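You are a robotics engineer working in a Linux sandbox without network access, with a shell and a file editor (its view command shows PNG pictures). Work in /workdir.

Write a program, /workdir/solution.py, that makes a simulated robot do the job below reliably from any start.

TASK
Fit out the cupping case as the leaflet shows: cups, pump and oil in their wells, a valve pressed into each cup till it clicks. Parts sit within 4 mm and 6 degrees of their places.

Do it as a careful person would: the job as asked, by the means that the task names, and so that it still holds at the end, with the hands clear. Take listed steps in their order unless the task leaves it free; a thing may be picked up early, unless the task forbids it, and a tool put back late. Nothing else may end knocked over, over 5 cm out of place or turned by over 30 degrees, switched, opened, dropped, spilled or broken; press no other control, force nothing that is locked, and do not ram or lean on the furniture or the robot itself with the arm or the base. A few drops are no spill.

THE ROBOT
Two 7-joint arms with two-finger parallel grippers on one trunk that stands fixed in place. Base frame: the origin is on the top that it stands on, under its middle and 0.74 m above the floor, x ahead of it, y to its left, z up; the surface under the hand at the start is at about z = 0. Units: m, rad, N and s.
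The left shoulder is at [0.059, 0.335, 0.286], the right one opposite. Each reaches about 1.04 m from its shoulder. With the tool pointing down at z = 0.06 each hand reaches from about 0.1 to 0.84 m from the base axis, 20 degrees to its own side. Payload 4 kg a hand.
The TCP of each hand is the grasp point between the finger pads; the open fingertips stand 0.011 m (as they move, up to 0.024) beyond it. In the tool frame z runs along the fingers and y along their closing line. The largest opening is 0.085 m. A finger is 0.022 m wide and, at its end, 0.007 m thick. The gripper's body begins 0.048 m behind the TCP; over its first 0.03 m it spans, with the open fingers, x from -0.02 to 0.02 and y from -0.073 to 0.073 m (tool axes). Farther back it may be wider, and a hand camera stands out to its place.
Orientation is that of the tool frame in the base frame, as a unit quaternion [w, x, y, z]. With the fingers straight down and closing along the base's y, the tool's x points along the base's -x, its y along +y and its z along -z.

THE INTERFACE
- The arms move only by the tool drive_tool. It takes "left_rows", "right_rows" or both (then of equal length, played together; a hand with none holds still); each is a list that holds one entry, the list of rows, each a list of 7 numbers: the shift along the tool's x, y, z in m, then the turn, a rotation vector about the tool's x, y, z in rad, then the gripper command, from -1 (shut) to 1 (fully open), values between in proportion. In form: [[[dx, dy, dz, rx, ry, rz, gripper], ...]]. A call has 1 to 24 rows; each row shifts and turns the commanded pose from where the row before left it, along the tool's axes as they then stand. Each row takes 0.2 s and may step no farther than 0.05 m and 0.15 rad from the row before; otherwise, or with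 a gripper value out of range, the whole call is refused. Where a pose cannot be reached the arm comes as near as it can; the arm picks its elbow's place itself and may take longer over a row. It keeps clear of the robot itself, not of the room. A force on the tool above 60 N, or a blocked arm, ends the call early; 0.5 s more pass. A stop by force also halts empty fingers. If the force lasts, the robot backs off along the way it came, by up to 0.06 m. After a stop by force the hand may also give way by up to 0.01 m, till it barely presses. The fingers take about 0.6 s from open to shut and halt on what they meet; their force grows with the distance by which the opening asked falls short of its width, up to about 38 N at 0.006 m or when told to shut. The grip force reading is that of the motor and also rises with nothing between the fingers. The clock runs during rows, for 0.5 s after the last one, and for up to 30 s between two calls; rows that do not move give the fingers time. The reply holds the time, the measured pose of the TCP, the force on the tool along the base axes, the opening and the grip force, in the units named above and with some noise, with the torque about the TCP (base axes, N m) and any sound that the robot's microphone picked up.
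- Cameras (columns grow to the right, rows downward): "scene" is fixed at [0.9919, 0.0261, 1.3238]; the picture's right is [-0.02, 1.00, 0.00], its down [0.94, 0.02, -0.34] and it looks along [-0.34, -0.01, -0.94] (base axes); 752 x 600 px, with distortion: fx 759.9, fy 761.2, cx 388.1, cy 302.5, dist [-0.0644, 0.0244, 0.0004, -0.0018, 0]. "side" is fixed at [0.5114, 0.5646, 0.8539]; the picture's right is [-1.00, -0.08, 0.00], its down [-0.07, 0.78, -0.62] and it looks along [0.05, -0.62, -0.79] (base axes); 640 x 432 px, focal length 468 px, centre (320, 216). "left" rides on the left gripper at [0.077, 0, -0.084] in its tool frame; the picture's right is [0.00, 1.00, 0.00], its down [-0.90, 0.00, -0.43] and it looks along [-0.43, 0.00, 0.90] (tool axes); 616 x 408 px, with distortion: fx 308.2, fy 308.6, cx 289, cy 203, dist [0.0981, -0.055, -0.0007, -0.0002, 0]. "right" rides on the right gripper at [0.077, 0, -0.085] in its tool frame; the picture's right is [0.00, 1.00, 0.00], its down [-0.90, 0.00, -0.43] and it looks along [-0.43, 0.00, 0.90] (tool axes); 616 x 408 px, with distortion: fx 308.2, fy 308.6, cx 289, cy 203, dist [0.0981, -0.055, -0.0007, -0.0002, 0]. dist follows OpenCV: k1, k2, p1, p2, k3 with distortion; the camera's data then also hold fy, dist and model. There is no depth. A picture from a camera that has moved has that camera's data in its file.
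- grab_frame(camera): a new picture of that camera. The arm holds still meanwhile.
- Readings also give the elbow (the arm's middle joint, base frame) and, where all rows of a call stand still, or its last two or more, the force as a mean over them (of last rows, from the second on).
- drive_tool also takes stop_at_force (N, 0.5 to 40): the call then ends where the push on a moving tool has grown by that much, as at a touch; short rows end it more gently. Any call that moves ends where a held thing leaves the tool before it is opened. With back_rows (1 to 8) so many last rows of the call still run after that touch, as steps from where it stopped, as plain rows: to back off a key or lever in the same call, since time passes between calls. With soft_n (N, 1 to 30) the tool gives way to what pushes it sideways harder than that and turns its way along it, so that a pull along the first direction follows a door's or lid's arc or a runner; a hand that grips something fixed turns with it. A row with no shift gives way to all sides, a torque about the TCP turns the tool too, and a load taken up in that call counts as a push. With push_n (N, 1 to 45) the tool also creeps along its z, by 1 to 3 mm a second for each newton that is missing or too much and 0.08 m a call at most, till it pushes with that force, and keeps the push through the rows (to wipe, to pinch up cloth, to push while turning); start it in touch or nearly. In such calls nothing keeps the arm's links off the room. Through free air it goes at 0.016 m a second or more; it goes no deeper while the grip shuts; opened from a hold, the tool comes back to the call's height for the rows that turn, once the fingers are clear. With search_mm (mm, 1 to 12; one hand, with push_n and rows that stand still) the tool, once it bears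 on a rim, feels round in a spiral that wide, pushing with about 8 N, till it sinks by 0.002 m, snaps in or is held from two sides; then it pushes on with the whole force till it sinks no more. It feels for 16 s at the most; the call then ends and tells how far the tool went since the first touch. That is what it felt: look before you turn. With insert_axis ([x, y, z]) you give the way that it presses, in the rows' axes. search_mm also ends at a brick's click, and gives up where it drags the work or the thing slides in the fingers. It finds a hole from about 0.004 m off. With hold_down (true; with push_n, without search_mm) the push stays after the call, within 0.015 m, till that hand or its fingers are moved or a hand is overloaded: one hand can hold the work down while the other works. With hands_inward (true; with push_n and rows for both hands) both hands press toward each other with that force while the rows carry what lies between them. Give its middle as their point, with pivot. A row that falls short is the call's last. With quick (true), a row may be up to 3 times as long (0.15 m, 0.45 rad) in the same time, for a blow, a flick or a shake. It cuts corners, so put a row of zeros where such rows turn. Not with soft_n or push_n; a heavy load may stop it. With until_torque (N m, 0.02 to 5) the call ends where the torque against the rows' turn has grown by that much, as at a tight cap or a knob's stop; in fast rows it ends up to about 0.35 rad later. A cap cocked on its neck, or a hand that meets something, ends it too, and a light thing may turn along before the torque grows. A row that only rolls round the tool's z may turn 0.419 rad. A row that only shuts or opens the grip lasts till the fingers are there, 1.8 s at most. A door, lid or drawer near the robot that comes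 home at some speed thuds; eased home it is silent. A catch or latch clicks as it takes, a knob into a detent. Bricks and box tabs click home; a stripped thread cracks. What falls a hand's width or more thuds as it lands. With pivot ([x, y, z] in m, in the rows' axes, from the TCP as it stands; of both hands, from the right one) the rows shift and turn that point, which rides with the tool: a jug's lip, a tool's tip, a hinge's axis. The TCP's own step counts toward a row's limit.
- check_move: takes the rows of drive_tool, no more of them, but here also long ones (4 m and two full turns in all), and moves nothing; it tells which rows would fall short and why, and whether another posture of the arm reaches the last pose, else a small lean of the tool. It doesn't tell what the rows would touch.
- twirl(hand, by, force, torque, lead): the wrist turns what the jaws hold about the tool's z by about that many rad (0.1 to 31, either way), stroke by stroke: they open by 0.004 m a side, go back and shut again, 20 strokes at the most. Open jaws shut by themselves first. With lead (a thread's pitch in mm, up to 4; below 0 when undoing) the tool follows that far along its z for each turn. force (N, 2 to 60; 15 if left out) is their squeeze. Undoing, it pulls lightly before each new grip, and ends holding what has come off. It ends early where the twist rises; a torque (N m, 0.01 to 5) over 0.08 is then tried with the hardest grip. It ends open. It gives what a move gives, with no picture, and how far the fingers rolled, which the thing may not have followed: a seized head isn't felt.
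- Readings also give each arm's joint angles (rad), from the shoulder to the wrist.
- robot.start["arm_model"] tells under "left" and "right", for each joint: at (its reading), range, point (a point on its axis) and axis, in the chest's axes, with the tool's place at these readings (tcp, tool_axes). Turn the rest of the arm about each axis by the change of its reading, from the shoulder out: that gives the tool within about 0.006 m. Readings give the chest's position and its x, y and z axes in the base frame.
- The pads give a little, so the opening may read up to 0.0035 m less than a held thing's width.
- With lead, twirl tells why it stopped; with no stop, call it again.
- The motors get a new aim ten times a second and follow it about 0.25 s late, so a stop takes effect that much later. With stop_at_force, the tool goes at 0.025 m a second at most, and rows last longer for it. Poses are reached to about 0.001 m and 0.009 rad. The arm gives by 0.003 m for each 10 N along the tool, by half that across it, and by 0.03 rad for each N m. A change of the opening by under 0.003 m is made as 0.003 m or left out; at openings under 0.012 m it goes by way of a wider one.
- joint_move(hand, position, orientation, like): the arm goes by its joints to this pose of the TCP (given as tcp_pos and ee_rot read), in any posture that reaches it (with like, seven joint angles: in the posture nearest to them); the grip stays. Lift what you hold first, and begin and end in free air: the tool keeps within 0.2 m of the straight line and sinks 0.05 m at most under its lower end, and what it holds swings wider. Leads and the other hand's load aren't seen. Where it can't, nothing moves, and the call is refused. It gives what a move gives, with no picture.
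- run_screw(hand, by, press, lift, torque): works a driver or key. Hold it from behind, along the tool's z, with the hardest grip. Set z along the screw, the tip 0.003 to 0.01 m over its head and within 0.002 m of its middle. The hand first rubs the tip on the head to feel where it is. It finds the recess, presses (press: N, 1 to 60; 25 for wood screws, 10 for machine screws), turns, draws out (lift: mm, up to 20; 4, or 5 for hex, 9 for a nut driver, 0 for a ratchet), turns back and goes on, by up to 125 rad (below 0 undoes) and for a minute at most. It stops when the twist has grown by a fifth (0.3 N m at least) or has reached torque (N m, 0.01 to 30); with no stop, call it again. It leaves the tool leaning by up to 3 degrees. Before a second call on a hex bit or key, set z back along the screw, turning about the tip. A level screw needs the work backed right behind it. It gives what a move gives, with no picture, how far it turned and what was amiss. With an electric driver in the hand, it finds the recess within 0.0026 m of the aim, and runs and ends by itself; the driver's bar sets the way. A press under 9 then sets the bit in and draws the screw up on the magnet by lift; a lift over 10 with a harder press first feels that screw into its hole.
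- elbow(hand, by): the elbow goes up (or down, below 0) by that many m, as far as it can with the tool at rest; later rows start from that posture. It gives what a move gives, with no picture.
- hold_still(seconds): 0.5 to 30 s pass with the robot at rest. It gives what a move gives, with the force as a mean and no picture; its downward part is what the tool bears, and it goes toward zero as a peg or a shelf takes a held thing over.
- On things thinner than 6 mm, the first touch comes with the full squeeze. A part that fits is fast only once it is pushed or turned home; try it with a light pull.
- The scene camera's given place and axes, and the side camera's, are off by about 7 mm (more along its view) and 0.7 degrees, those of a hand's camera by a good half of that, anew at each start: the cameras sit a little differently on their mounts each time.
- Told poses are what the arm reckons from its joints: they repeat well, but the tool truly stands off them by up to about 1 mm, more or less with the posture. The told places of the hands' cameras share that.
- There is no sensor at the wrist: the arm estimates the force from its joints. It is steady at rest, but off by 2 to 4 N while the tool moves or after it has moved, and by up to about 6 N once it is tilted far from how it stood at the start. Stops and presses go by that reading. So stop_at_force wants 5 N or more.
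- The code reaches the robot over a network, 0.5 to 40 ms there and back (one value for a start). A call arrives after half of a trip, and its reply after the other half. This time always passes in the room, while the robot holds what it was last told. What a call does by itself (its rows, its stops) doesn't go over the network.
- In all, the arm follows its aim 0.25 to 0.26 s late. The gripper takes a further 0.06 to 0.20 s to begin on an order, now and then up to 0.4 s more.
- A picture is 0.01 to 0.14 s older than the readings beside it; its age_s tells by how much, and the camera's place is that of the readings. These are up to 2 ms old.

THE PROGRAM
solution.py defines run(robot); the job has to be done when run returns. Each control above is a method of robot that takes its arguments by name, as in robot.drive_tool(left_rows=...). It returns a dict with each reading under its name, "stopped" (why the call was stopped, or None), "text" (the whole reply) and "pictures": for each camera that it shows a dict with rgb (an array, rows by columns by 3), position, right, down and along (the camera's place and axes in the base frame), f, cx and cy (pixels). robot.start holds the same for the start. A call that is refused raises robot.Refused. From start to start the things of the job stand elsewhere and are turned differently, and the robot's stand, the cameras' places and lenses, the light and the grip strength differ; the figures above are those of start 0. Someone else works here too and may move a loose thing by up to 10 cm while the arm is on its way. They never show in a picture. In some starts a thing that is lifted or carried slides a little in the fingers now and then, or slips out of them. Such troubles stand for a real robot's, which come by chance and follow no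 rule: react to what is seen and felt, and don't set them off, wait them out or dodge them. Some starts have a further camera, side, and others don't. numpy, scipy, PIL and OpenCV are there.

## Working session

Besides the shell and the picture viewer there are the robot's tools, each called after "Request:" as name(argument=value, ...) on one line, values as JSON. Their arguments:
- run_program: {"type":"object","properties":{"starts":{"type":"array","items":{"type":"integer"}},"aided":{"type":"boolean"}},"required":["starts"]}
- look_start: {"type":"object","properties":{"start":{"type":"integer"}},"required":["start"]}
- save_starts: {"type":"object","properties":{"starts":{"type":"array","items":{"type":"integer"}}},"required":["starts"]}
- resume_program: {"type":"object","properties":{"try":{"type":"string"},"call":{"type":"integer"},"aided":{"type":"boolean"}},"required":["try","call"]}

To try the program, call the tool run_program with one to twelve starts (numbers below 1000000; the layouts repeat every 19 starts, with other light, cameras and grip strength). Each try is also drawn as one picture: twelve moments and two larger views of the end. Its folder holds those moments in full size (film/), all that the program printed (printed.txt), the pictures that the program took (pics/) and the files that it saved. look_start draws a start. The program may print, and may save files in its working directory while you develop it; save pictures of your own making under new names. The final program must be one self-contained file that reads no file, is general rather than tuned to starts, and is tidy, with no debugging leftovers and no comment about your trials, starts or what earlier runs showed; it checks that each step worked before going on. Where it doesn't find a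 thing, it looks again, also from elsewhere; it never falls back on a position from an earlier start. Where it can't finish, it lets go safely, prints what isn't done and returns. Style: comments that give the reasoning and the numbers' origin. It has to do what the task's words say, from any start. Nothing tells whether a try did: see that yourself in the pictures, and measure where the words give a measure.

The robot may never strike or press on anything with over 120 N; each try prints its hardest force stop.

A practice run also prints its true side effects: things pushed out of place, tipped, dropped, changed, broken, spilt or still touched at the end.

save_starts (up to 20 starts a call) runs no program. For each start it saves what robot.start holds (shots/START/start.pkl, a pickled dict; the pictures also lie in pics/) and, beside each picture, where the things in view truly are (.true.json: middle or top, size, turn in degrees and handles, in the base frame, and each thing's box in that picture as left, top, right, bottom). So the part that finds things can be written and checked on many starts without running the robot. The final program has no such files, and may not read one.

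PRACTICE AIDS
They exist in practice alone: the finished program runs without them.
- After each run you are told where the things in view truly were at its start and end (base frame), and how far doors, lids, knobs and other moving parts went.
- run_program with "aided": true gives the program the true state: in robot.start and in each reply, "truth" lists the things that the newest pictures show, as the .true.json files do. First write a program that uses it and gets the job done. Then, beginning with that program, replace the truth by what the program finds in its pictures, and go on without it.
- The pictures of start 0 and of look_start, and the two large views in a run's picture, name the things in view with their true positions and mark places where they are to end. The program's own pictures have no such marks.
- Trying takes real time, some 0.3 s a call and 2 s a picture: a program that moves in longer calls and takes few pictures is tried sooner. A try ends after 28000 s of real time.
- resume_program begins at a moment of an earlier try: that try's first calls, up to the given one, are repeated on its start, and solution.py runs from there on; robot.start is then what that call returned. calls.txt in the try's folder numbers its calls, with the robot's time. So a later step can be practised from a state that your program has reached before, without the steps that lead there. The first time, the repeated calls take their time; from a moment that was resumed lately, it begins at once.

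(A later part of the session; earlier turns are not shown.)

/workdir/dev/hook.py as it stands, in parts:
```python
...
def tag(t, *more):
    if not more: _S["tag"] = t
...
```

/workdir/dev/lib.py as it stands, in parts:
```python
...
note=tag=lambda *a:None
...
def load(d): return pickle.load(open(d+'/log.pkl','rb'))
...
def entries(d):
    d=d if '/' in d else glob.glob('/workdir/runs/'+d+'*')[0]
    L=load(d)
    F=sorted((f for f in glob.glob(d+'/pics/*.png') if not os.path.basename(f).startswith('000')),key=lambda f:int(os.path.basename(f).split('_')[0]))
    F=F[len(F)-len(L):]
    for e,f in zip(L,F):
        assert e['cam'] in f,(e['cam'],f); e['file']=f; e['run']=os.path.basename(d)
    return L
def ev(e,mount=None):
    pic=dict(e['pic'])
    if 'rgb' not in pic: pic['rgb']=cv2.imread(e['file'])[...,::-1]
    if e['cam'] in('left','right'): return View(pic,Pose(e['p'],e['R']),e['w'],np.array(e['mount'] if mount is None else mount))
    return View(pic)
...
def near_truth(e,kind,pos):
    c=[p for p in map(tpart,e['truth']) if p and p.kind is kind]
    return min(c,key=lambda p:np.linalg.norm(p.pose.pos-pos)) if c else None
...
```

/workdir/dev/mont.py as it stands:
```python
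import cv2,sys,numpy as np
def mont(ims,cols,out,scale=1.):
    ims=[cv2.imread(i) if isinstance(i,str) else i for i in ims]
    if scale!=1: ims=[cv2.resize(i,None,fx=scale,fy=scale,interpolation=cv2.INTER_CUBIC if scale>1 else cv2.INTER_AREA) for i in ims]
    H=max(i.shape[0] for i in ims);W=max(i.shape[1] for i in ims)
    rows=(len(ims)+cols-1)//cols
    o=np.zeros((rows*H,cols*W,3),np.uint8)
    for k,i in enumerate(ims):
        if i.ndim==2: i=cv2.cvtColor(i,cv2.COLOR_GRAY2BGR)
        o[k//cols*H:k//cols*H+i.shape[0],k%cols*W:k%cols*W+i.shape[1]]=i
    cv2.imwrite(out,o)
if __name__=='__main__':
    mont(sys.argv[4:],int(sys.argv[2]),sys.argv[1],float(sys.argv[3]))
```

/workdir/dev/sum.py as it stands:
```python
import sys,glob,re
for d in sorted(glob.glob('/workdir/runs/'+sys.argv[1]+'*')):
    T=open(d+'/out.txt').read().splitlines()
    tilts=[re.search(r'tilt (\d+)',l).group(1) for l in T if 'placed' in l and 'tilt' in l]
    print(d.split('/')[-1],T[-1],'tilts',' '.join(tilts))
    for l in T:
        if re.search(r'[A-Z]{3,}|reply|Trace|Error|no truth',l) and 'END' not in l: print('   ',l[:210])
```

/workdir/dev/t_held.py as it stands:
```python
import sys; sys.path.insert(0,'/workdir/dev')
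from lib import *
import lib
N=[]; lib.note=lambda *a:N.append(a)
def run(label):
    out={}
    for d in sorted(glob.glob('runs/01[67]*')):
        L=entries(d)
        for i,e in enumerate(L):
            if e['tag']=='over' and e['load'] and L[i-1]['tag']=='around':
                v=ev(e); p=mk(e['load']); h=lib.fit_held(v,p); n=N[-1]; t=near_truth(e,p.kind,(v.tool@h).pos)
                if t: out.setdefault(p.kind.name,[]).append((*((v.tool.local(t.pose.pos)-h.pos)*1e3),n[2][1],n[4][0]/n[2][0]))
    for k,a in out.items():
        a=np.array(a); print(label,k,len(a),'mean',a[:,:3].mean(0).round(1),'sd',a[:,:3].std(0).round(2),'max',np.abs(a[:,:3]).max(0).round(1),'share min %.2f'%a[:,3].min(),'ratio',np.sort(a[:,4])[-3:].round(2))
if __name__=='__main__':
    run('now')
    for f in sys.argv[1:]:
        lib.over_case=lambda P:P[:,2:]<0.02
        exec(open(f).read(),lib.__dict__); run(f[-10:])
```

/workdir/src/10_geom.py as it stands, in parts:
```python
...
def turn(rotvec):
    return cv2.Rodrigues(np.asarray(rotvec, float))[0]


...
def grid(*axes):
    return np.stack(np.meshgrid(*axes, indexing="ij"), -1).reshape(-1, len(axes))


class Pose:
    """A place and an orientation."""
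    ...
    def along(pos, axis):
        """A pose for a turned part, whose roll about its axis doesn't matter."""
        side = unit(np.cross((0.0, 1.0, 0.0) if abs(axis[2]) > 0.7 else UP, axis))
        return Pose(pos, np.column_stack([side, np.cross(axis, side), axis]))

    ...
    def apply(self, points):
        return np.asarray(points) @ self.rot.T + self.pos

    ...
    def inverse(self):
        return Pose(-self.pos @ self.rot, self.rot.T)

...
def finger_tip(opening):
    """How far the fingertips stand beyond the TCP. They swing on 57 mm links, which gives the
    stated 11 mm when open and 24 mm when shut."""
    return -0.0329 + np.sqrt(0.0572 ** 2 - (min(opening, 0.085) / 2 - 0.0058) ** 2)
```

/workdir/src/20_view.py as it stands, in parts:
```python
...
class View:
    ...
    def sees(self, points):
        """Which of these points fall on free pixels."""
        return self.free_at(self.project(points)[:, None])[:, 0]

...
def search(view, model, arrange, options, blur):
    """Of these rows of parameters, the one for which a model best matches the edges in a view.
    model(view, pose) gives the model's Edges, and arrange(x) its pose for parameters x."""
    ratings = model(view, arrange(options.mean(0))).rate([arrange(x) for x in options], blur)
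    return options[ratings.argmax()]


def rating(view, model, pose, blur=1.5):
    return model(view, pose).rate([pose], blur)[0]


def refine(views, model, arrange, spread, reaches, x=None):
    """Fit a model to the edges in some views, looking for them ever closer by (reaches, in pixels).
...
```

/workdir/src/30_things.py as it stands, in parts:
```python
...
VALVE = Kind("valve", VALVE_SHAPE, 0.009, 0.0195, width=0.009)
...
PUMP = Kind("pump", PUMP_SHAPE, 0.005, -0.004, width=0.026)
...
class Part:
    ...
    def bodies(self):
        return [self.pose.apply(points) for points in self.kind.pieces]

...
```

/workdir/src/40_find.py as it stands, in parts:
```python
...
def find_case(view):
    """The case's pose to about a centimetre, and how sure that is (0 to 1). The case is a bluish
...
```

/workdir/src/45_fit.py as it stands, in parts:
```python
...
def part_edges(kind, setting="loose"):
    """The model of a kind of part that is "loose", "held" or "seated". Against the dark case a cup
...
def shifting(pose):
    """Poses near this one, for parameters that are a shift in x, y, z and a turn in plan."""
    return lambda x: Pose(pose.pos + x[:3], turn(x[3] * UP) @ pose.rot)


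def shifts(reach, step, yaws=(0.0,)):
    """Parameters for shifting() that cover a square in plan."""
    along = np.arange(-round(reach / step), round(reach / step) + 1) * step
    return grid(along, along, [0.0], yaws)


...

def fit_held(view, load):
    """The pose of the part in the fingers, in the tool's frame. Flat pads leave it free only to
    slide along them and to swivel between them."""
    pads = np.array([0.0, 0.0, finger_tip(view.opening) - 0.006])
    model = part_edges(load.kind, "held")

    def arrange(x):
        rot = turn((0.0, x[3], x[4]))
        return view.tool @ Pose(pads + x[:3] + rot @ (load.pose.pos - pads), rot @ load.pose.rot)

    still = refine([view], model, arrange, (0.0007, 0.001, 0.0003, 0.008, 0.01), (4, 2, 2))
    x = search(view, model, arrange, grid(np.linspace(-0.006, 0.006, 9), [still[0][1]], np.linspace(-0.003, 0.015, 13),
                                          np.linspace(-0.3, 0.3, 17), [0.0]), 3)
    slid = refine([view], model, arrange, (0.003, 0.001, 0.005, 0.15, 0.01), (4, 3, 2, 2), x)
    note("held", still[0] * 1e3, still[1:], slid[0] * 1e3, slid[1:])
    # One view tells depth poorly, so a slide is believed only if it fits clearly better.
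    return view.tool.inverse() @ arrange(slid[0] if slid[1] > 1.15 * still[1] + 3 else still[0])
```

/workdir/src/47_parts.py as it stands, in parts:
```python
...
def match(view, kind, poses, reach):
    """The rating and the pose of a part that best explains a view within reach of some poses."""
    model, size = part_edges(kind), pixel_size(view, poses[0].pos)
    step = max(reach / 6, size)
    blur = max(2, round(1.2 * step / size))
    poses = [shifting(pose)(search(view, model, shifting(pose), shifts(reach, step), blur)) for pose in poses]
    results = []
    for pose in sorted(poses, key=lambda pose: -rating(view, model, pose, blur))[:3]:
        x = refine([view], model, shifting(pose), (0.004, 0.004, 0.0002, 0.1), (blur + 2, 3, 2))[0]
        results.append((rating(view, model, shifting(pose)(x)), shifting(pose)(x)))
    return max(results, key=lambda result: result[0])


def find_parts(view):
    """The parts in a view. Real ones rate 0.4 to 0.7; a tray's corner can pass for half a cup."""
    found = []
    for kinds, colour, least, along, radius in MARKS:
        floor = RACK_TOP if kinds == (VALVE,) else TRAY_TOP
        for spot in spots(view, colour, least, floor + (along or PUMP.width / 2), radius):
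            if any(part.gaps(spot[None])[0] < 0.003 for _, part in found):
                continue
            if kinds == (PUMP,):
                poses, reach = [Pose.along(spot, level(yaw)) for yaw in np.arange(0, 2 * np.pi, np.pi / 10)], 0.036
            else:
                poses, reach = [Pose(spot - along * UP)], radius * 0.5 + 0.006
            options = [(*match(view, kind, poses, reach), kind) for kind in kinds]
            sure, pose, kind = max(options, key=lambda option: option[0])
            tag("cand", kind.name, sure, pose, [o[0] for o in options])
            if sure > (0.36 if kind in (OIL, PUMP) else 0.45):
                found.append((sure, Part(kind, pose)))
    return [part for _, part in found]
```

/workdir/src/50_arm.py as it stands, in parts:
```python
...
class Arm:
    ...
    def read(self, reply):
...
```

Request:
run_program(starts=[107,104,103,110], aided=true)

```text
start 107: the program ran to its end; ended at 453 s after 397 calls; force stops 0; side effects: none; picture: runs/019_start107/film.png
truly, at the start (base frame, m): cupping case middle [0.376, -0.01, 0.011], turned 45.0 degrees; large vacuum cup middle [0.489, -0.173, 0.033], turned 131.0 degrees; large vacuum cup middle [0.661, -0.128, 0.033], turned 131.0 degrees; medium vacuum cup middle [0.541, -0.233, 0.033], turned 131.0 degrees; medium vacuum cup middle [0.549, -0.12, 0.033], turned 131.0 degrees; small vacuum cup middle [0.601, -0.18, 0.033], turned 131.0 degrees; small vacuum cup middle [0.609, -0.067, 0.033], turned 131.0 degrees; hand pump middle [0.106, 0.2, 0.017], turned -133.0 degrees; glide oil bottle middle [0.182, 0.074, 0.038], turned 20.0 degrees; cup valve middle [0.27, 0.255, 0.018], turned 137.0 degrees; cup valve middle [0.24, 0.222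, 0.018], turned 137.0 degrees; cup valve middle [0.234, 0.289, 0.018], turned 137.0 degrees; cup valve middle [0.203, 0.256, 0.018], turned 137.0 degrees; cup valve middle [0.197, 0.323, 0.018], turned 137.0 degrees; cup valve middle [0.166, 0.29, 0.018], turned 137.0 degrees; cup tray middle [0.575, -0.15, 0.006], turned 131.0 degrees
truly, at the end (base frame, m): cupping case middle [0.376, -0.01, 0.011], turned 45.0 degrees; large vacuum cup middle [0.264, -0.029, 0.038], turned 134.0 degrees; large vacuum cup middle [0.314, -0.083, 0.038], turned 135.0 degrees; medium vacuum cup middle [0.37, -0.027, 0.038], turned 142.0 degrees; medium vacuum cup middle [0.319, 0.025, 0.038], turned 140.0 degrees; small vacuum cup middle [0.37, 0.076, 0.038], turned -179.0 degrees; small vacuum cup middle [0.422, 0.024, 0.038], turned 173.0 degrees; hand pump middle [0.412, -0.08, 0.022], turned 45.0 degrees; glide oil bottle middle [0.435, 0.09, 0.047], turned 41.0 degrees; cup valve middle [0.422, 0.024, 0.073], turned 134.0 degrees; cup valve middle [0.319, 0.025, 0.073], turned 143.0 degrees; cup valve middle [0.37, -0.027, 0.073], turned 141.0 degrees; cup valve middle [0.264, -0.029, 0.073], turned 140.0 degrees; cup valve middle [0.314, -0.083, 0.073], turned 138.0 degrees; cup valve middle [0.37, 0.076, 0.073], turned 168.0 degrees

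start 104: the program ran to its end; ended at 395 s after 361 calls; force stops 0; side effects: none; picture: runs/019_start104/film.png
truly, at the start (base frame, m): cupping case middle [0.39, 0.086, 0.011], turned 138.0 degrees; large vacuum cup middle [0.51, -0.131, 0.033], turned 127.0 degrees; large vacuum cup middle [0.686, -0.099, 0.033], turned 127.0 degrees; medium vacuum cup middle [0.558, -0.195, 0.033], turned 127.0 degrees; medium vacuum cup middle [0.574, -0.083, 0.033], turned 127.0 degrees; small vacuum cup middle [0.622, -0.147, 0.033], turned 127.0 degrees; small vacuum cup middle [0.638, -0.035, 0.033], turned 127.0 degrees; hand pump middle [0.121, 0.229, 0.017], turned -135.0 degrees; glide oil bottle middle [0.204, 0.181, 0.042], turned 163.0 degrees; cup valve middle [0.287, 0.277, 0.018], turned 135.0 degrees; cup valve middle [0.256, 0.245, 0.018], turned 135.0 degrees; cup valve middle [0.252, 0.312, 0.018], turned 135.0 degrees; cup valve middle [0.22, 0.281, 0.018], turned 135.0 degrees; cup valve middle [0.217, 0.348, 0.018], turned 135.0 degrees; cup valve middle [0.185, 0.316, 0.018], turned 135.0 degrees; leaflet middle [0.243, -0.203, 0.133], turned 149.0 degrees
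truly, at the end (base frame, m): cupping case middle [0.39, 0.086, 0.011], turned 138.0 degrees; large vacuum cup middle [0.415, -0.026, 0.038], turned 132.0 degrees; large vacuum cup middle [0.466, 0.03, 0.038], turned 149.0 degrees; medium vacuum cup middle [0.408, 0.081, 0.038], turned 150.0 degrees; medium vacuum cup middle [0.358, 0.026, 0.038], turned 128.0 degrees; small vacuum cup middle [0.304, 0.074, 0.038], turned 168.0 degrees; small vacuum cup middle [0.354, 0.129, 0.038], turned 158.0 degrees; hand pump middle [0.121, 0.229, 0.017], turned -135.0 degrees; glide oil bottle middle [0.204, 0.181, 0.042], turned 163.0 degrees; cup valve middle [0.358, 0.026, 0.073], turned 138.0 degrees; cup valve middle [0.415, -0.026, 0.073], turned 138.0 degrees; cup valve middle [0.408, 0.081, 0.073], turned 134.0 degrees; cup valve middle [0.466, 0.03, 0.073], turned 136.0 degrees; cup valve middle [0.217, 0.348, 0.018], turned 135.0 degrees; cup valve middle [0.187, 0.323, 0.025], turned 171.0 degrees; valve tray middle [0.181, 0.242, 0.007], turned 135.0 degrees
Not done: the right arm was stopped on its way

start 103: the program ran to its end; ended at 451 s after 395 calls; force stops 0; side effects: none; picture: runs/019_start103/film.png
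truly, at the start (base frame, m): cupping case middle [0.479, 0.023, 0.011], turned 16.0 degrees; large vacuum cup middle [0.407, -0.238, 0.033], turned 82.0 degrees; large vacuum cup middle [0.555, -0.339, 0.033], turned 82.0 degrees; medium vacuum cup middle [0.396, -0.318, 0.033], turned 82.0 degrees; medium vacuum cup middle [0.486, -0.249, 0.033], turned 82.0 degrees; small vacuum cup middle [0.476, -0.328, 0.033], turned 82.0 degrees; small vacuum cup middle [0.566, -0.26, 0.033], turned 82.0 degrees; hand pump middle [0.418, 0.318, 0.017], turned -178.0 degrees; glide oil bottle middle [0.363, 0.232, 0.042], turned 164.0 degrees; cup valve middle [0.573, 0.24, 0.018], turned 92.0 degrees; cup valve middle [0.528, 0.238, 0.018], turned 92.0 degrees; cup valve middle [0.571, 0.29, 0.018], turned 92.0 degrees; cup valve middle [0.526, 0.288, 0.018], turned 92.0 degrees; cup valve middle [0.569, 0.34, 0.018], turned 92.0 degrees; cup valve middle [0.524, 0.338, 0.018], turned 92.0 degrees; cup tray middle [0.481, -0.289, 0.006], turned 82.0 degrees
truly, at the end (base frame, m): cupping case middle [0.479, 0.023, 0.011], turned 16.0 degrees; large vacuum cup middle [0.372, 0.062, 0.038], turned 124.0 degrees; large vacuum cup middle [0.392, -0.011, 0.038], turned 105.0 degrees; medium vacuum cup middle [0.467, 0.012, 0.038], turned 120.0 degrees; medium vacuum cup middle [0.447, 0.082, 0.038], turned 119.0 degrees; small vacuum cup middle [0.516, 0.102, 0.038], turned 124.0 degrees; small vacuum cup middle [0.536, 0.03, 0.038], turned 111.0 degrees; hand pump middle [0.474, -0.055, 0.022], turned 16.0 degrees; glide oil bottle middle [0.578, 0.081, 0.047], turned -107.0 degrees; cup valve middle [0.516, 0.102, 0.073], turned 87.0 degrees; cup valve middle [0.536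, 0.03, 0.073], turned 94.0 degrees; cup valve middle [0.467, 0.012, 0.073], turned 94.0 degrees; cup valve middle [0.392, -0.011, 0.073], turned 97.0 degrees; cup valve middle [0.447, 0.082, 0.073], turned 93.0 degrees; cup valve middle [0.372, 0.062, 0.073], turned 96.0 degrees

start 110: the program ran to its end; ended at 424 s after 374 calls; force stops 0; side effects: none; picture: runs/019_start110/film.png
truly, at the start (base frame, m): cupping case middle [0.472, -0.025, 0.011], turned -146.0 degrees; large vacuum cup middle [0.631, -0.251, 0.033], turned 138.0 degrees; large vacuum cup middle [0.798, -0.186, 0.033], turned 138.0 degrees; medium vacuum cup middle [0.691, -0.305, 0.033], turned 138.0 degrees; medium vacuum cup middle [0.685, -0.192, 0.033], turned 138.0 degrees; small vacuum cup middle [0.744, -0.245, 0.033], turned 138.0 degrees; small vacuum cup middle [0.739, -0.132, 0.033], turned 138.0 degrees; hand pump middle [0.209, 0.157, 0.017], turned -146.0 degrees; glide oil bottle middle [0.242, 0.076, 0.042], turned 134.0 degrees; cup valve middle [0.382, 0.171, 0.018], turned 124.0 degrees; cup valve middle [0.345, 0.147, 0.018], turned 124.0 degrees; cup valve middle [0.355, 0.213, 0.018], turned 124.0 degrees; cup valve middle [0.317, 0.188, 0.018], turned 124.0 degrees; cup valve middle [0.327, 0.255, 0.018], turned 124.0 degrees; cup valve middle [0.289, 0.23, 0.018], turned 124.0 degrees; leaflet middle [0.266, -0.229, 0.133], turned 135.0 degrees
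truly, at the end (base frame, m): cupping case middle [0.472, -0.025, 0.011], turned -146.0 degrees; large vacuum cup middle [0.547, 0.035, 0.038], turned 122.0 degrees; large vacuum cup middle [0.586, -0.027, 0.038], turned 133.0 degrees; medium vacuum cup middle [0.522, -0.072, 0.038], turned 142.0 degrees; medium vacuum cup middle [0.481, -0.01, 0.038], turned 140.0 degrees; small vacuum cup middle [0.463, -0.111, 0.038], turned 136.0 degrees; small vacuum cup middle [0.422, -0.05, 0.038], turned 136.0 degrees; hand pump middle [0.452, 0.05, 0.022], turned -146.0 degrees; glide oil bottle middle [0.396, -0.112, 0.047], turned 158.0 degrees; cup valve middle [0.422, -0.05, 0.073], turned 127.0 degrees; cup valve middle [0.522, -0.072, 0.073], turned 128.0 degrees; cup valve middle [0.463, -0.111, 0.073], turned 125.0 degrees; cup valve middle [0.547, 0.035, 0.073], turned 121.0 degrees; cup valve middle [0.481, -0.01, 0.073], turned 119.0 degrees; cup valve middle [0.586, -0.027, 0.073], turned 120.0 degrees
```

```bash
cd /workdir; python3 dev/sum.py 019 | cut -c1-190; grep -c barred runs/019*/out.txt; sed -n '/== 10/,$p' runs/019_start104/out.txt | grep -v "^\[.*\] \(case\|held \[\)" | cut -c1-150 | head -40
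```

```text
019_start103 [395 451] END real 548 s, cpu 24 s tilts 0 0 0 0 0 0 0 2 0 0 0 0 0 13
    [38 64]    PHANTOM medium cup [0.595 0.35  0.004]
    [215 263]    SLIDE valve [-1.265 -0.679 -0.907] tilt 1 5 [0.392, -0.011, 0.074] open 0.0085
    [264 314] held err OFF [ 0.945 -2.509 -0.85 ] tilt 2 est 0
    [343 394]    reply {'stopped in row 2 (left hand)': 'the held thing left the tool; the commanded pose is now the measured one'}
    [343 394] TROUBLE the oil slipped from the fingers
019_start104 [361 395] END real 541 s, cpu 22 s tilts 0 0 0 0 0 0 0 0 0 0
    [221 260]    PHANTOM pump [0.123 0.23  0.017]
    [287 327] held err OFF [ 9.084 -0.61  -7.681] tilt 1 est 29
    [294 335] NOT IN
    [298 337] held err OFF [ 9.519 -1.349 -8.08 ] tilt 6 est 30
    [305 344] NOT IN
    [309 346] held err OFF [10.007 -0.829 -8.112] tilt 7 est 30
    [316 354] NOT IN
    [320 356] held err OFF [10.604 -0.283 -8.599] tilt 8 est 30
    [327 363] NOT IN
    [331 365] held err OFF [10.484 -0.01  -7.792] tilt 8 est 30
    [338 373] NOT IN
    [342 375] held err OFF [10.208 -0.395 -8.531] tilt 8 est 30
    [349 382] NOT IN
    [350 383] TROUBLE the valve does not go home
    [355 387] held err OFF [11.637 -0.661 -8.408] tilt 9 est 30
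    [361 395]    reply {'right hand out of reach, approached as far as the arm can': 'row 1 (row 1: the arm would meet the other arm; short by 0.01 m and 0.0 rad)'}
019_start107 [397 453] END real 559 s, cpu 25 s tilts 0 0 0 0 0 0 0 0 0 0 0 0 0 3
    [257 298] RELAY
    [323 369]    PHANTOM pump [0.113 0.209 0.017]
019_start110 [374 424] END real 526 s, cpu 24 s tilts 0 0 0 0 0 0 0 0 0 0 0 0 0 9
runs/019_start103/out.txt:0
runs/019_start104/out.txt:0
runs/019_start107/out.txt:0
runs/019_start110/out.txt:0
[272 313] == 10 valve
[275 316] loose pvvo
[276 316] grip right 0.0 0.0 twist -0.6
[279 320] part [-0.248 -0.267  0.023  0.355] 90 0.9677 0.6503
[281 321] part [0.094 0.043 0.005 0.293] 99 0.9612 0.6442
[283 323] gripped 0.0085 34.5
[287 327] held err OFF [ 9.084 -0.61  -7.681] tilt 1 est 29
[287 327] part [0.556 0.307 0.024 0.13 ] 102 0.9189 0.5538
[289 329]   press 4.9 F[ 1. -0.  1.] [] v86/0 c0
[290 330]   press -0.0 F[1. 1. 1.] [] v81/0 c0
[291 332]   press -1.2 F[ 0. -0.  8.] [] v80/0 c1
[292 333]   press -1.5 F[ 0. -1. 16.] [] v80/2 c0
[293 334]   press -1.4 F[ 1. -1. 24.] [] v80/5 c0
[294 335] NOT IN
[298 337] held err OFF [ 9.519 -1.349 -8.08 ] tilt 6 est 30
[298 337] part [ 0.272  0.019  0.013 -0.317] 81 0.9878 0.4822
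[300 339]   press 4.8 F[ 1. -0.  1.] [] v86/6 c0
[301 340]   press -0.3 F[ 1. -0.  0.] [] v81/6 c0
[302 341]   press -1.3 F[ 0. -2.  9.] [] v80/6 c1
[303 342]   press -1.3 F[-0. -2. 17.] [] v80/6 c1
[304 343]   press -1.4 F[-1. -2. 26.] [] v80/6 c0
[305 344] NOT IN
[309 346] held err OFF [10.007 -0.829 -8.112] tilt 7 est 30
[309 346] part [ 0.191 -0.199  0.028  0.19 ] 66 0.9706 0.4603
[311 348]   press 5.2 F[1. 1. 0.] [] v86/7 c0
[312 349]   press -0.8 F[0. 1. 0.] [] v81/7 c0
[313 350]   press -1.3 F[-0. -0.  7.] [] v80/7 c2
[314 352]   press -1.4 F[ 0. -2. 16.] [] v80/6 c1
[315 353]   press -1.6 F[-1. -2. 25.] [] v80/8 c1
[316 354] NOT IN
[320 356] held err OFF [10.604 -0.283 -8.599] tilt 8 est 30
[320 356] part [ 0.179  0.01   0.028 -0.699] 61 0.9839 0.4394
[322 358]   press 4.4 F[ 1.  0. -0.] [] v86/8 c0
[323 359]   press -0.7 F[-1.  0. -0.] [] v80/8 c0
[324 360]   press -1.1 F[-1. -0.  7.] [] v80/8 c1
[325 361]   press -1.1 F[-1. -1. 16.] [] v80/8 c1
[326 362]   press -1.2 F[-0. -1. 24.] [] v80/8 c0
[327 363] NOT IN
[331 365] held err OFF [10.484 -0.01  -7.792] tilt 8 est 30
[331 365] part [-0.004  0.089  0.03  -1.008] 56 0.9492 0.4245
```

```bash
cd /workdir && grep "held \[" runs/019_start104/out.txt | sed 's/np.float64//g' | sed -n 11,12p | cut -c1-200; cat > /tmp/a.py <<'E'
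import sys; sys.path.insert(0,'/workdir/dev')
from lib import *
C=pickle.load(open('runs/019_start103/calls.pkl','rb'))
for c in C:
    if 339<c['n']<350 and c['name']=='drive_tool':
        r=c['r']; t=[(t['centre'],t['tilt']) for t in r['truth'] if 'oil' in t['name']]
        print(c['n'],r['clock'],len(c['k']['left_rows'][0]),np.array(r['left_tcp_pos']),r['left_opening'],r['left_grasp_force'],r.get('heard'),t)
L=entries('runs/019_start104'); e=[e for e in L if e['n']==287][0]; e2=[e for e in L if e['n']==221][0]
mont([e['file'],e2['file']]+[e['file'] for e in entries('runs/019_start103') if e['n']==344],3,'/tmp/m.png',.85)
E
python3 /tmp/a.py
```

```text
[287 327] held [-0.121  0.184 -0.002 -0.53  -0.087] (11, (0.6111111111111112)) [   2.677   -0.237   11.147 -509.559    0.012] (16, (0.8888888888888888))
[298 337] held [-1.413  0.689 -0.143 -5.875 -0.209] (8, (0.5)) [ -1.423   0.806   1.381 -49.178  -0.113] (8, (0.5333333333333333))
341 391.1 1 [0.3593 0.232  0.0486] 0.0444 0.1 None [([0.362, 0.232, 0.042], 0)]
342 392.2 2 [0.3593 0.232  0.0487] 0.0296 19.2 None [([0.36, 0.232, 0.042], 1)]
343 393.9 2 [0.3595 0.2316 0.0812] 0.0255 2.3 None [([0.361, 0.231, 0.042], 2)]
345 395.3 2 [0.3593 0.2318 0.08  ] 0.0363 0.1 None [([0.36, 0.231, 0.042], 0)]
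346 396.4 3 [0.3597 0.2316 0.1239] 0.0363 0.1 None [([0.36, 0.231, 0.042], 0)]
347 397.7 2 [0.3597 0.2317 0.124 ] 0.0851 0.0 None [([0.36, 0.231, 0.042], 0)]
```

View /tmp/m.png

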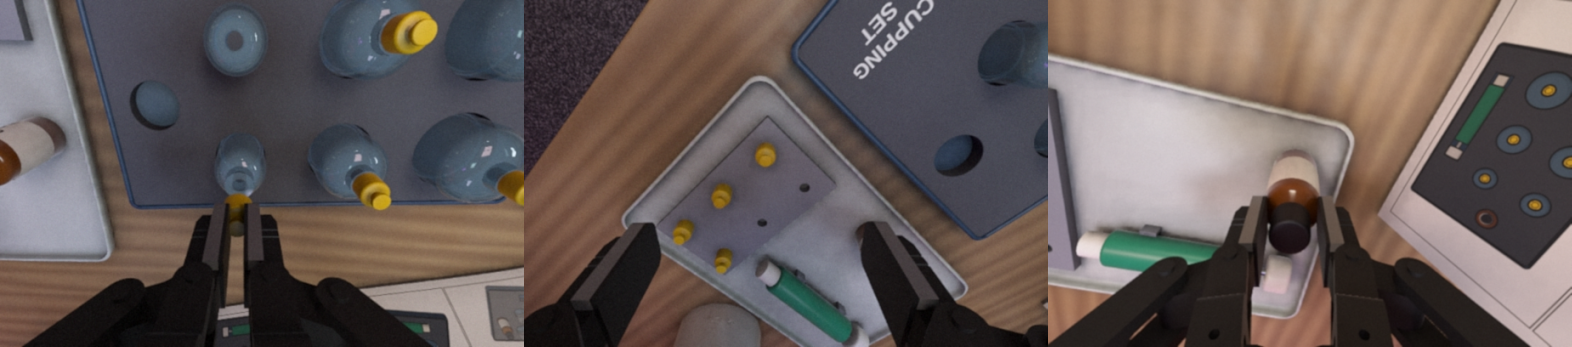

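```bash
cd /workdir
python3 - <<'E'
p='src/45_fit.py'; s=open(p).read()
a=s.index('def fit_held')
s=s[:a]+'''def fit_held(view, load):
    """The pose of the part in the fingers, in the tool's frame, given the one at which it was
    gripped. Flat pads leave it free only to slide along them and to swivel between them."""
    pads = np.array([0.0, 0.0, finger_tip(view.opening) - 0.006])
    model = part_edges(load.kind, "held")

    def arrange(x):
        rot = turn((0.0, x[3], x[4]))
        return view.tool @ Pose(pads + x[:3] + rot @ (load.pose.pos - pads), rot @ load.pose.rot)

    still = refine([view], model, arrange, (0.0007, 0.001, 0.0003, 0.008, 0.01), (4, 2, 2))
    sink = 0.003 if load.kind is VALVE else 0.015   # any further, and a valve's knob is out of the pads
    x = search(view, model, arrange, grid(np.linspace(-0.006, 0.006, 9), [still[0][1]], np.linspace(-0.2, 1, 13) * sink,
                                          np.linspace(-0.3, 0.3, 17), [0.0]), 3)
    slid = refine([view], model, arrange, (0.003, 0.001, sink / 3, 0.15, 0.01), (4, 3, 2, 2), x)
    note("held", still[0] * 1e3, still[1:], slid[0] * 1e3, slid[1:])
    # One view tells depth poorly, so a slide is believed only if it fits clearly better.
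    clearly = slid[1] > 1.15 * still[1] + 3 and slid[2] > still[2] + 0.1
    return view.tool.inverse() @ arrange(slid[0] if clearly else still[0])
'''
open(p,'w').write(s)
p='src/47_parts.py'; s=open(p).read()
a=s.index('    results = []'); b=s.index('def find_parts')
s=s[:a]+'''
    def settle(pose):
        pose = shifting(pose)(refine([view], model, shifting(pose), (0.004, 0.004, 0.0002, 0.1), (blur + 2, 3, 2))[0])
        return rating(view, model, pose), pose

    results = [settle(pose) for pose in sorted(poses, key=lambda pose: -rating(view, model, pose, blur))[:3]]
    if kind is PUMP:
        results.append(settle(reversed_pump(max(results, key=lambda result: result[0])[1])))
        tag("pump", [(result[0], result[1]) for result in results])
    return max(results, key=lambda result: result[0])


def reversed_pump(pose):
    """The pose of a pump whose barrel lies in the same place, but the other way round."""
    return Pose.along(pose.apply((0, 0, -0.011)), -pose.axis)


'''+s[b:]
open(p,'w').write(s)
E
cat > dev/t_pump.py <<'E'
import sys; sys.path.insert(0,'/workdir/dev')
from lib import *
import lib
from collections import defaultdict
R=defaultdict(list); m=part_edges(PUMP)
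def st(v,pose,m):
    pose=shifting(pose)(search(v,m,shifting(pose),shifts(.004,.001),2))
    pose=shifting(pose)(refine([v],m,shifting(pose),(.004,.004,.0002,.1),(4,3,2))[0]); return rating(v,m,pose),pose
for d in sorted(glob.glob('runs/01[679]*')):
    L=entries(d)
    for i,e in enumerate(L):
        if e['tag'] not in('look','above','around','over','placed') and i!=11: continue
        t=near_truth(e,PUMP,np.zeros(3)) if e['truth'] else None
        if t is None: continue
        v=ev(e); last=len(e['placed'])>=13
        if e['tag'] in('over','placed') and (not last or (e['tag']=='placed' and len(e['placed'])<14)): continue
        if v.sees(np.vstack(t.bodies())).mean()<.45: continue
        if e['cam']=='scene': v.pos=v.pos+Pose(*e['case']).pos-find_case(v)[0].pos
        mm=part_edges(PUMP,{'over':'held','placed':'seated'}.get(e['tag'],'loose'))
        a,p=st(v,t.pose,mm); b,_=st(v,reversed_pump(p),mm)
        if e['cam']=='scene' or e['tag']=='look' or last: R[e['cam']=='scene',e['tag'],last].append(a-b)
for k,a in R.items(): print(k,len(a),np.percentile(a,[0,10,50,100]).round(3))
E
python3 dev/t_pump.py; sed -i "s/runs\/01\[67\]/runs\/01[679]/" dev/t_held.py; python3 dev/t_held.py
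```

```text
(False, 'look', False) 62 [0.028 0.056 0.126 0.162]
(False, 'look', True) 8 [0.115 0.12  0.127 0.152]
(False, 'above', True) 7 [0.126 0.134 0.167 0.174]
(False, 'around', True) 7 [0.136 0.137 0.143 0.157]
(False, 'over', True) 7 [0.172 0.179 0.209 0.247]
(False, 'placed', True) 7 [0.154 0.154 0.16  0.178]
now large cup 21 mean [ 0.1 -0.1  0.2] sd [0.85 0.64 0.57] max [1.9 1.5 1.7] share min 0.63 ratio [1.05 1.07 1.07]
now medium cup 22 mean [0.4 0.  0.1] sd [0.8  0.68 0.44] max [2.  1.1 1.1] share min 0.62 ratio [1.06 1.09 1.16]
now small cup 22 mean [ 0.3  0.1 -0. ] sd [0.99 0.58 0.43] max [2.7 1.3 0.9] share min 0.65 ratio [1.04 1.07 1.08]
now valve 57 mean [ 0.  -0.4 -0.6] sd [0.71 0.76 0.55] max [1.9 2.5 1.7] share min 0.61 ratio [1.08 1.18 1.3 ]
now oil 7 mean [-0.1 -0.3 -0.1] sd [1.   0.32 0.3 ] max [1.9 0.8 0.6] share min 0.72 ratio [0.84 0.99 0.99]
now pump 7 mean [ 0.  -0.5 -0.7] sd [1.21 0.43 0.75] max [2.4 1.1 1.5] share min 0.54 ratio [1.16 1.28 1.45]
```

```bash
cd /workdir && wc -l src/* && cat src/00_head* src/10_geom* src/30_things*
```

```text
    9 src/00_head.py
   74 src/10_geom.py
  256 src/20_view.py
  117 src/30_things.py
   79 src/40_find.py
  116 src/45_fit.py
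   70 src/47_parts.py
  207 src/50_arm.py
  177 src/60_plan.py
  361 src/70_job.py
 1466 total
"""Fit out the cupping case."""
import copy
import itertools

import cv2
import numpy as np
from scipy.optimize import linear_sum_assignment
from scipy.spatial.transform import Rotation

# ----------------------------------------------------------------------------------------------
# Geometry
# ----------------------------------------------------------------------------------------------

UP = np.array([0.0, 0.0, 1.0])


def unit(vectors):
    return vectors / (np.linalg.norm(vectors, axis=-1, keepdims=True) + 1e-12)


def wrap(angle):
    return (angle + np.pi) % (2 * np.pi) - np.pi


def turn(rotvec):
    return cv2.Rodrigues(np.asarray(rotvec, float))[0]


def level(heading):
    """The level unit vector at this angle from the base's x."""
    return np.array([np.cos(heading), np.sin(heading), 0.0])


def bearing(vector):
    return np.arctan2(vector[1], vector[0])


def apart(a, b):
    """Distance in plan."""
    return float(np.hypot(a[0] - b[0], a[1] - b[1]))


def grid(*axes):
    return np.stack(np.meshgrid(*axes, indexing="ij"), -1).reshape(-1, len(axes))


class Pose:
    """A place and an orientation."""

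    def __init__(self, pos, rot=np.eye(3)):
        self.pos, self.rot = np.array(pos, float), rot

    @staticmethod
    def flat(x, y, yaw):
        return Pose((x, y, 0.0), turn(yaw * UP))

    @staticmethod
    def along(pos, axis):
        """A pose for a turned part, whose roll about its axis doesn't matter."""
        side = unit(np.cross((0.0, 1.0, 0.0) if abs(axis[2]) > 0.7 else UP, axis))
        return Pose(pos, np.column_stack([side, np.cross(axis, side), axis]))

    @property
    def axis(self):
        return self.rot[:, 2]

    def apply(self, points):
        return np.asarray(points) @ self.rot.T + self.pos

    def local(self, points):
        return (np.asarray(points) - self.pos) @ self.rot

    def inverse(self):
        return Pose(-self.pos @ self.rot, self.rot.T)

    def __matmul__(self, other):
        return Pose(self.apply(other.pos), self.rot @ other.rot)


def finger_tip(opening):
    """How far the fingertips stand beyond the TCP. They swing on 57 mm links, which gives the
    stated 11 mm when open and 24 mm when shut."""
    return -0.0329 + np.sqrt(0.0572 ** 2 - (min(opening, 0.085) / 2 - 0.0058) ** 2)
# ----------------------------------------------------------------------------------------------
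# The things of the job. All sizes are in metres and were measured on the things themselves.
# ----------------------------------------------------------------------------------------------

class Kind:
    """A sort of part. Each is a turned shape: convex pieces along its z, each given by the colour
    measure in which it stands out and by the (height, radius) points of its side."""

    def __init__(self, name, shape, squeeze, tips, width=None):
        self.name = name
        self.colours = [colour for colour, _ in shape]
        self.pieces = [np.vstack([circle((0, 0, z), r, 48)[0] for z, r in side]) for _, side in shape]
        corners = np.array([point for _, side in shape for point in side])
        self.top, self.radius = corners.max(0)
        heights = np.linspace(corners[0, 0], self.top, 40)
        self.profile = heights, np.interp(heights, *corners.T)
        self.width = width or 2 * self.radius   # where it is held
        self.squeeze = squeeze  # by how much less than its width the fingers are told to open
        self.tips = tips        # height of the fingertips over its foot (the pump's: its axis)


NECK, BORE = 0.0085, 0.0043  # outer and inner radius of a cup's neck


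def cup_shape(radius):
    dome = [(0.031 + 0.0183 * np.sin(a), 0.0087 + (radius - 0.0087) * np.cos(a))
            for a in np.linspace(0, np.pi / 2, 8)]
    return [(25 * CYAN, [(0.0, radius)] + dome), (25 * CYAN, [(0.0495, NECK), (0.058, NECK)])]


VALVE_SHAPE = [(4 * YELLOW, [(0.007, 0.0072), (0.0188, 0.0072)]),                   # head; below it the stem
               (4 * YELLOW, [(0.021, 0.0044), (0.0258, 0.0044)])]                   # knob
OIL_SHAPE = [(ANY, [(0.0, 0.013), (0.002, 0.015), (0.046, 0.015)]),                 # label
             (6 * RED, [(0.046, 0.015), (0.0517, 0.015), (0.057, 0.009)]),       # shoulder
             (-4 * LIGHT, [(0.060, 0.0093), (0.0747, 0.0093)])]                     # cap
PUMP_SHAPE = [(ANY, [(-0.0742, 0.009), (-0.057, 0.009)]),                           # nozzle
              (8 * GREEN, [(-0.057, 0.0107), (-0.055, 0.0127), (0.044, 0.0127), (0.046, 0.0107)]),
              (ANY, [(0.0595, 0.0127), (0.0737, 0.0127)])]                          # knob

# A cup is up to 4 % out of round; 2 mm more than that squeezes it with about 20 N. Wells are 11.4 mm deep, so fingertips
# 17 mm over a part's foot stay clear of the foam. A valve is held by its knob with the full grip,
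# the fingertips just over its shoulder, so that they can push on that. The pump's slot is as deep
# as the pump's radius, so the fingertips reach only just past the barrel's widest line.
LARGE = Kind("large cup", cup_shape(0.026), 0.0042, 0.017)
MEDIUM = Kind("medium cup", cup_shape(0.0215), 0.0037, 0.017)
SMALL = Kind("small cup", cup_shape(0.017), 0.0033, 0.017)
VALVE = Kind("valve", VALVE_SHAPE, 0.009, 0.0195, width=0.009)
OIL = Kind("oil", OIL_SHAPE, 0.004, 0.022)
PUMP = Kind("pump", PUMP_SHAPE, 0.005, -0.004, width=0.026)
CUPS = (LARGE, MEDIUM, SMALL)

TRAY_TOP = 0.004
RACK_TOP = 0.005    # where a valve's foot stands in its rack

# The case in its own frame: x runs from the large wells toward the lettering.
CASE_HALF = np.array([0.145, 0.110])
CASE_TOP, FOAM_TOP, WELL_FLOOR = 0.022, 0.0204, 0.009
PLAY = 0.0012       # between a part and the wall of its well
CUP_WELLS = [(kind, x, y) for kind, x in zip(CUPS, (-0.094, -0.016, 0.056)) for y in (0.066, -0.008)]
OIL_WELL = (OIL, 0.112, 0.029)
SLOT, SLOT_HALF = np.array([-0.025, -0.074]), np.array([0.0765, 0.0142])
STEM = 0.007        # a valve is home when its stem is this far down the cup's neck

# The leaflet is a board that leans back at 60 degrees on a stand; x points out of its face.
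LEAFLET_HALF, LEAFLET_TOP, LEAFLET_RUN = np.array([0.0965, 0.21]), 0.265, 0.153

# Points whose convex hulls are the case and the leaflet.
CASE_BODY = grid(*(np.linspace(-1, 1, 9) * half for half in CASE_HALF + 0.002), (0.0, CASE_TOP))
LEAFLET_BODY = np.array([(x + up * (LEAFLET_HALF[0] - LEAFLET_RUN - x), y, up * LEAFLET_TOP) for x, y, up in grid(
    (-LEAFLET_HALF[0], LEAFLET_HALF[0]), np.linspace(-1, 1, 15) * LEAFLET_HALF[1], np.linspace(0, 1, 12))])


class Part:
    """A part and where it is: the pose of its foot (the pump's: of its middle, z to the knob)."""

    def __init__(self, kind, pose):
        self.kind, self.pose = kind, pose

    def bodies(self):
        return [self.pose.apply(points) for points in self.kind.pieces]

    def gaps(self, points):
        """Distances of points from the part; below zero inside it."""
        local = self.pose.local(points)
        z, r = local[:, 2], np.hypot(local[:, 0], local[:, 1])
        heights, radii = self.kind.profile
        beside = np.maximum(r[:, None] - radii, 0)
        inside = r < np.interp(z, heights, radii, left=0, right=0)
        return np.where(inside, -0.001, np.sqrt(((z[:, None] - heights) ** 2 + beside ** 2).min(1)))


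def corner_gap(*excess):
    """Distance from a block, from how far a point lies beyond each of its faces."""
    excess = np.array(excess)
    return np.linalg.norm(np.maximum(excess, 0), axis=0) + np.minimum(excess.max(0), 0)


def case_gaps(case, points):
    local = case.local(points)
    return corner_gap(*(np.abs(local[:, :2]) - CASE_HALF).T, local[:, 2] - CASE_TOP)


def leaflet_gaps(leaflet, points):
    """Distances from the wedge that the leaflet and its stand fill."""
    x, y, z = leaflet.local(points).T
    face = unit(np.array([LEAFLET_TOP, LEAFLET_RUN]))
    section = np.maximum.reduce([(x - LEAFLET_HALF[0]) * face[0] + z * face[1],
                                 -x - LEAFLET_HALF[0], z - LEAFLET_TOP])
    return corner_gap(section, np.abs(y) - LEAFLET_HALF[1])


# The places in the leaflet's order, in the case's frame: cups from large to small, the valves,
# the oil, and last the pump with its nozzle toward the large cups.
SEATS = ([Part(kind, Pose((x, y, WELL_FLOOR))) for kind, x, y in CUP_WELLS]
         + [Part(VALVE, Pose((x, y, WELL_FLOOR + kind.top - STEM))) for kind, x, y in CUP_WELLS]
         + [Part(OIL, Pose((*OIL_WELL[1:], WELL_FLOOR))),
            Part(PUMP, Pose.along((*SLOT, WELL_FLOOR + PUMP.width / 2), level(0.0)))])
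```

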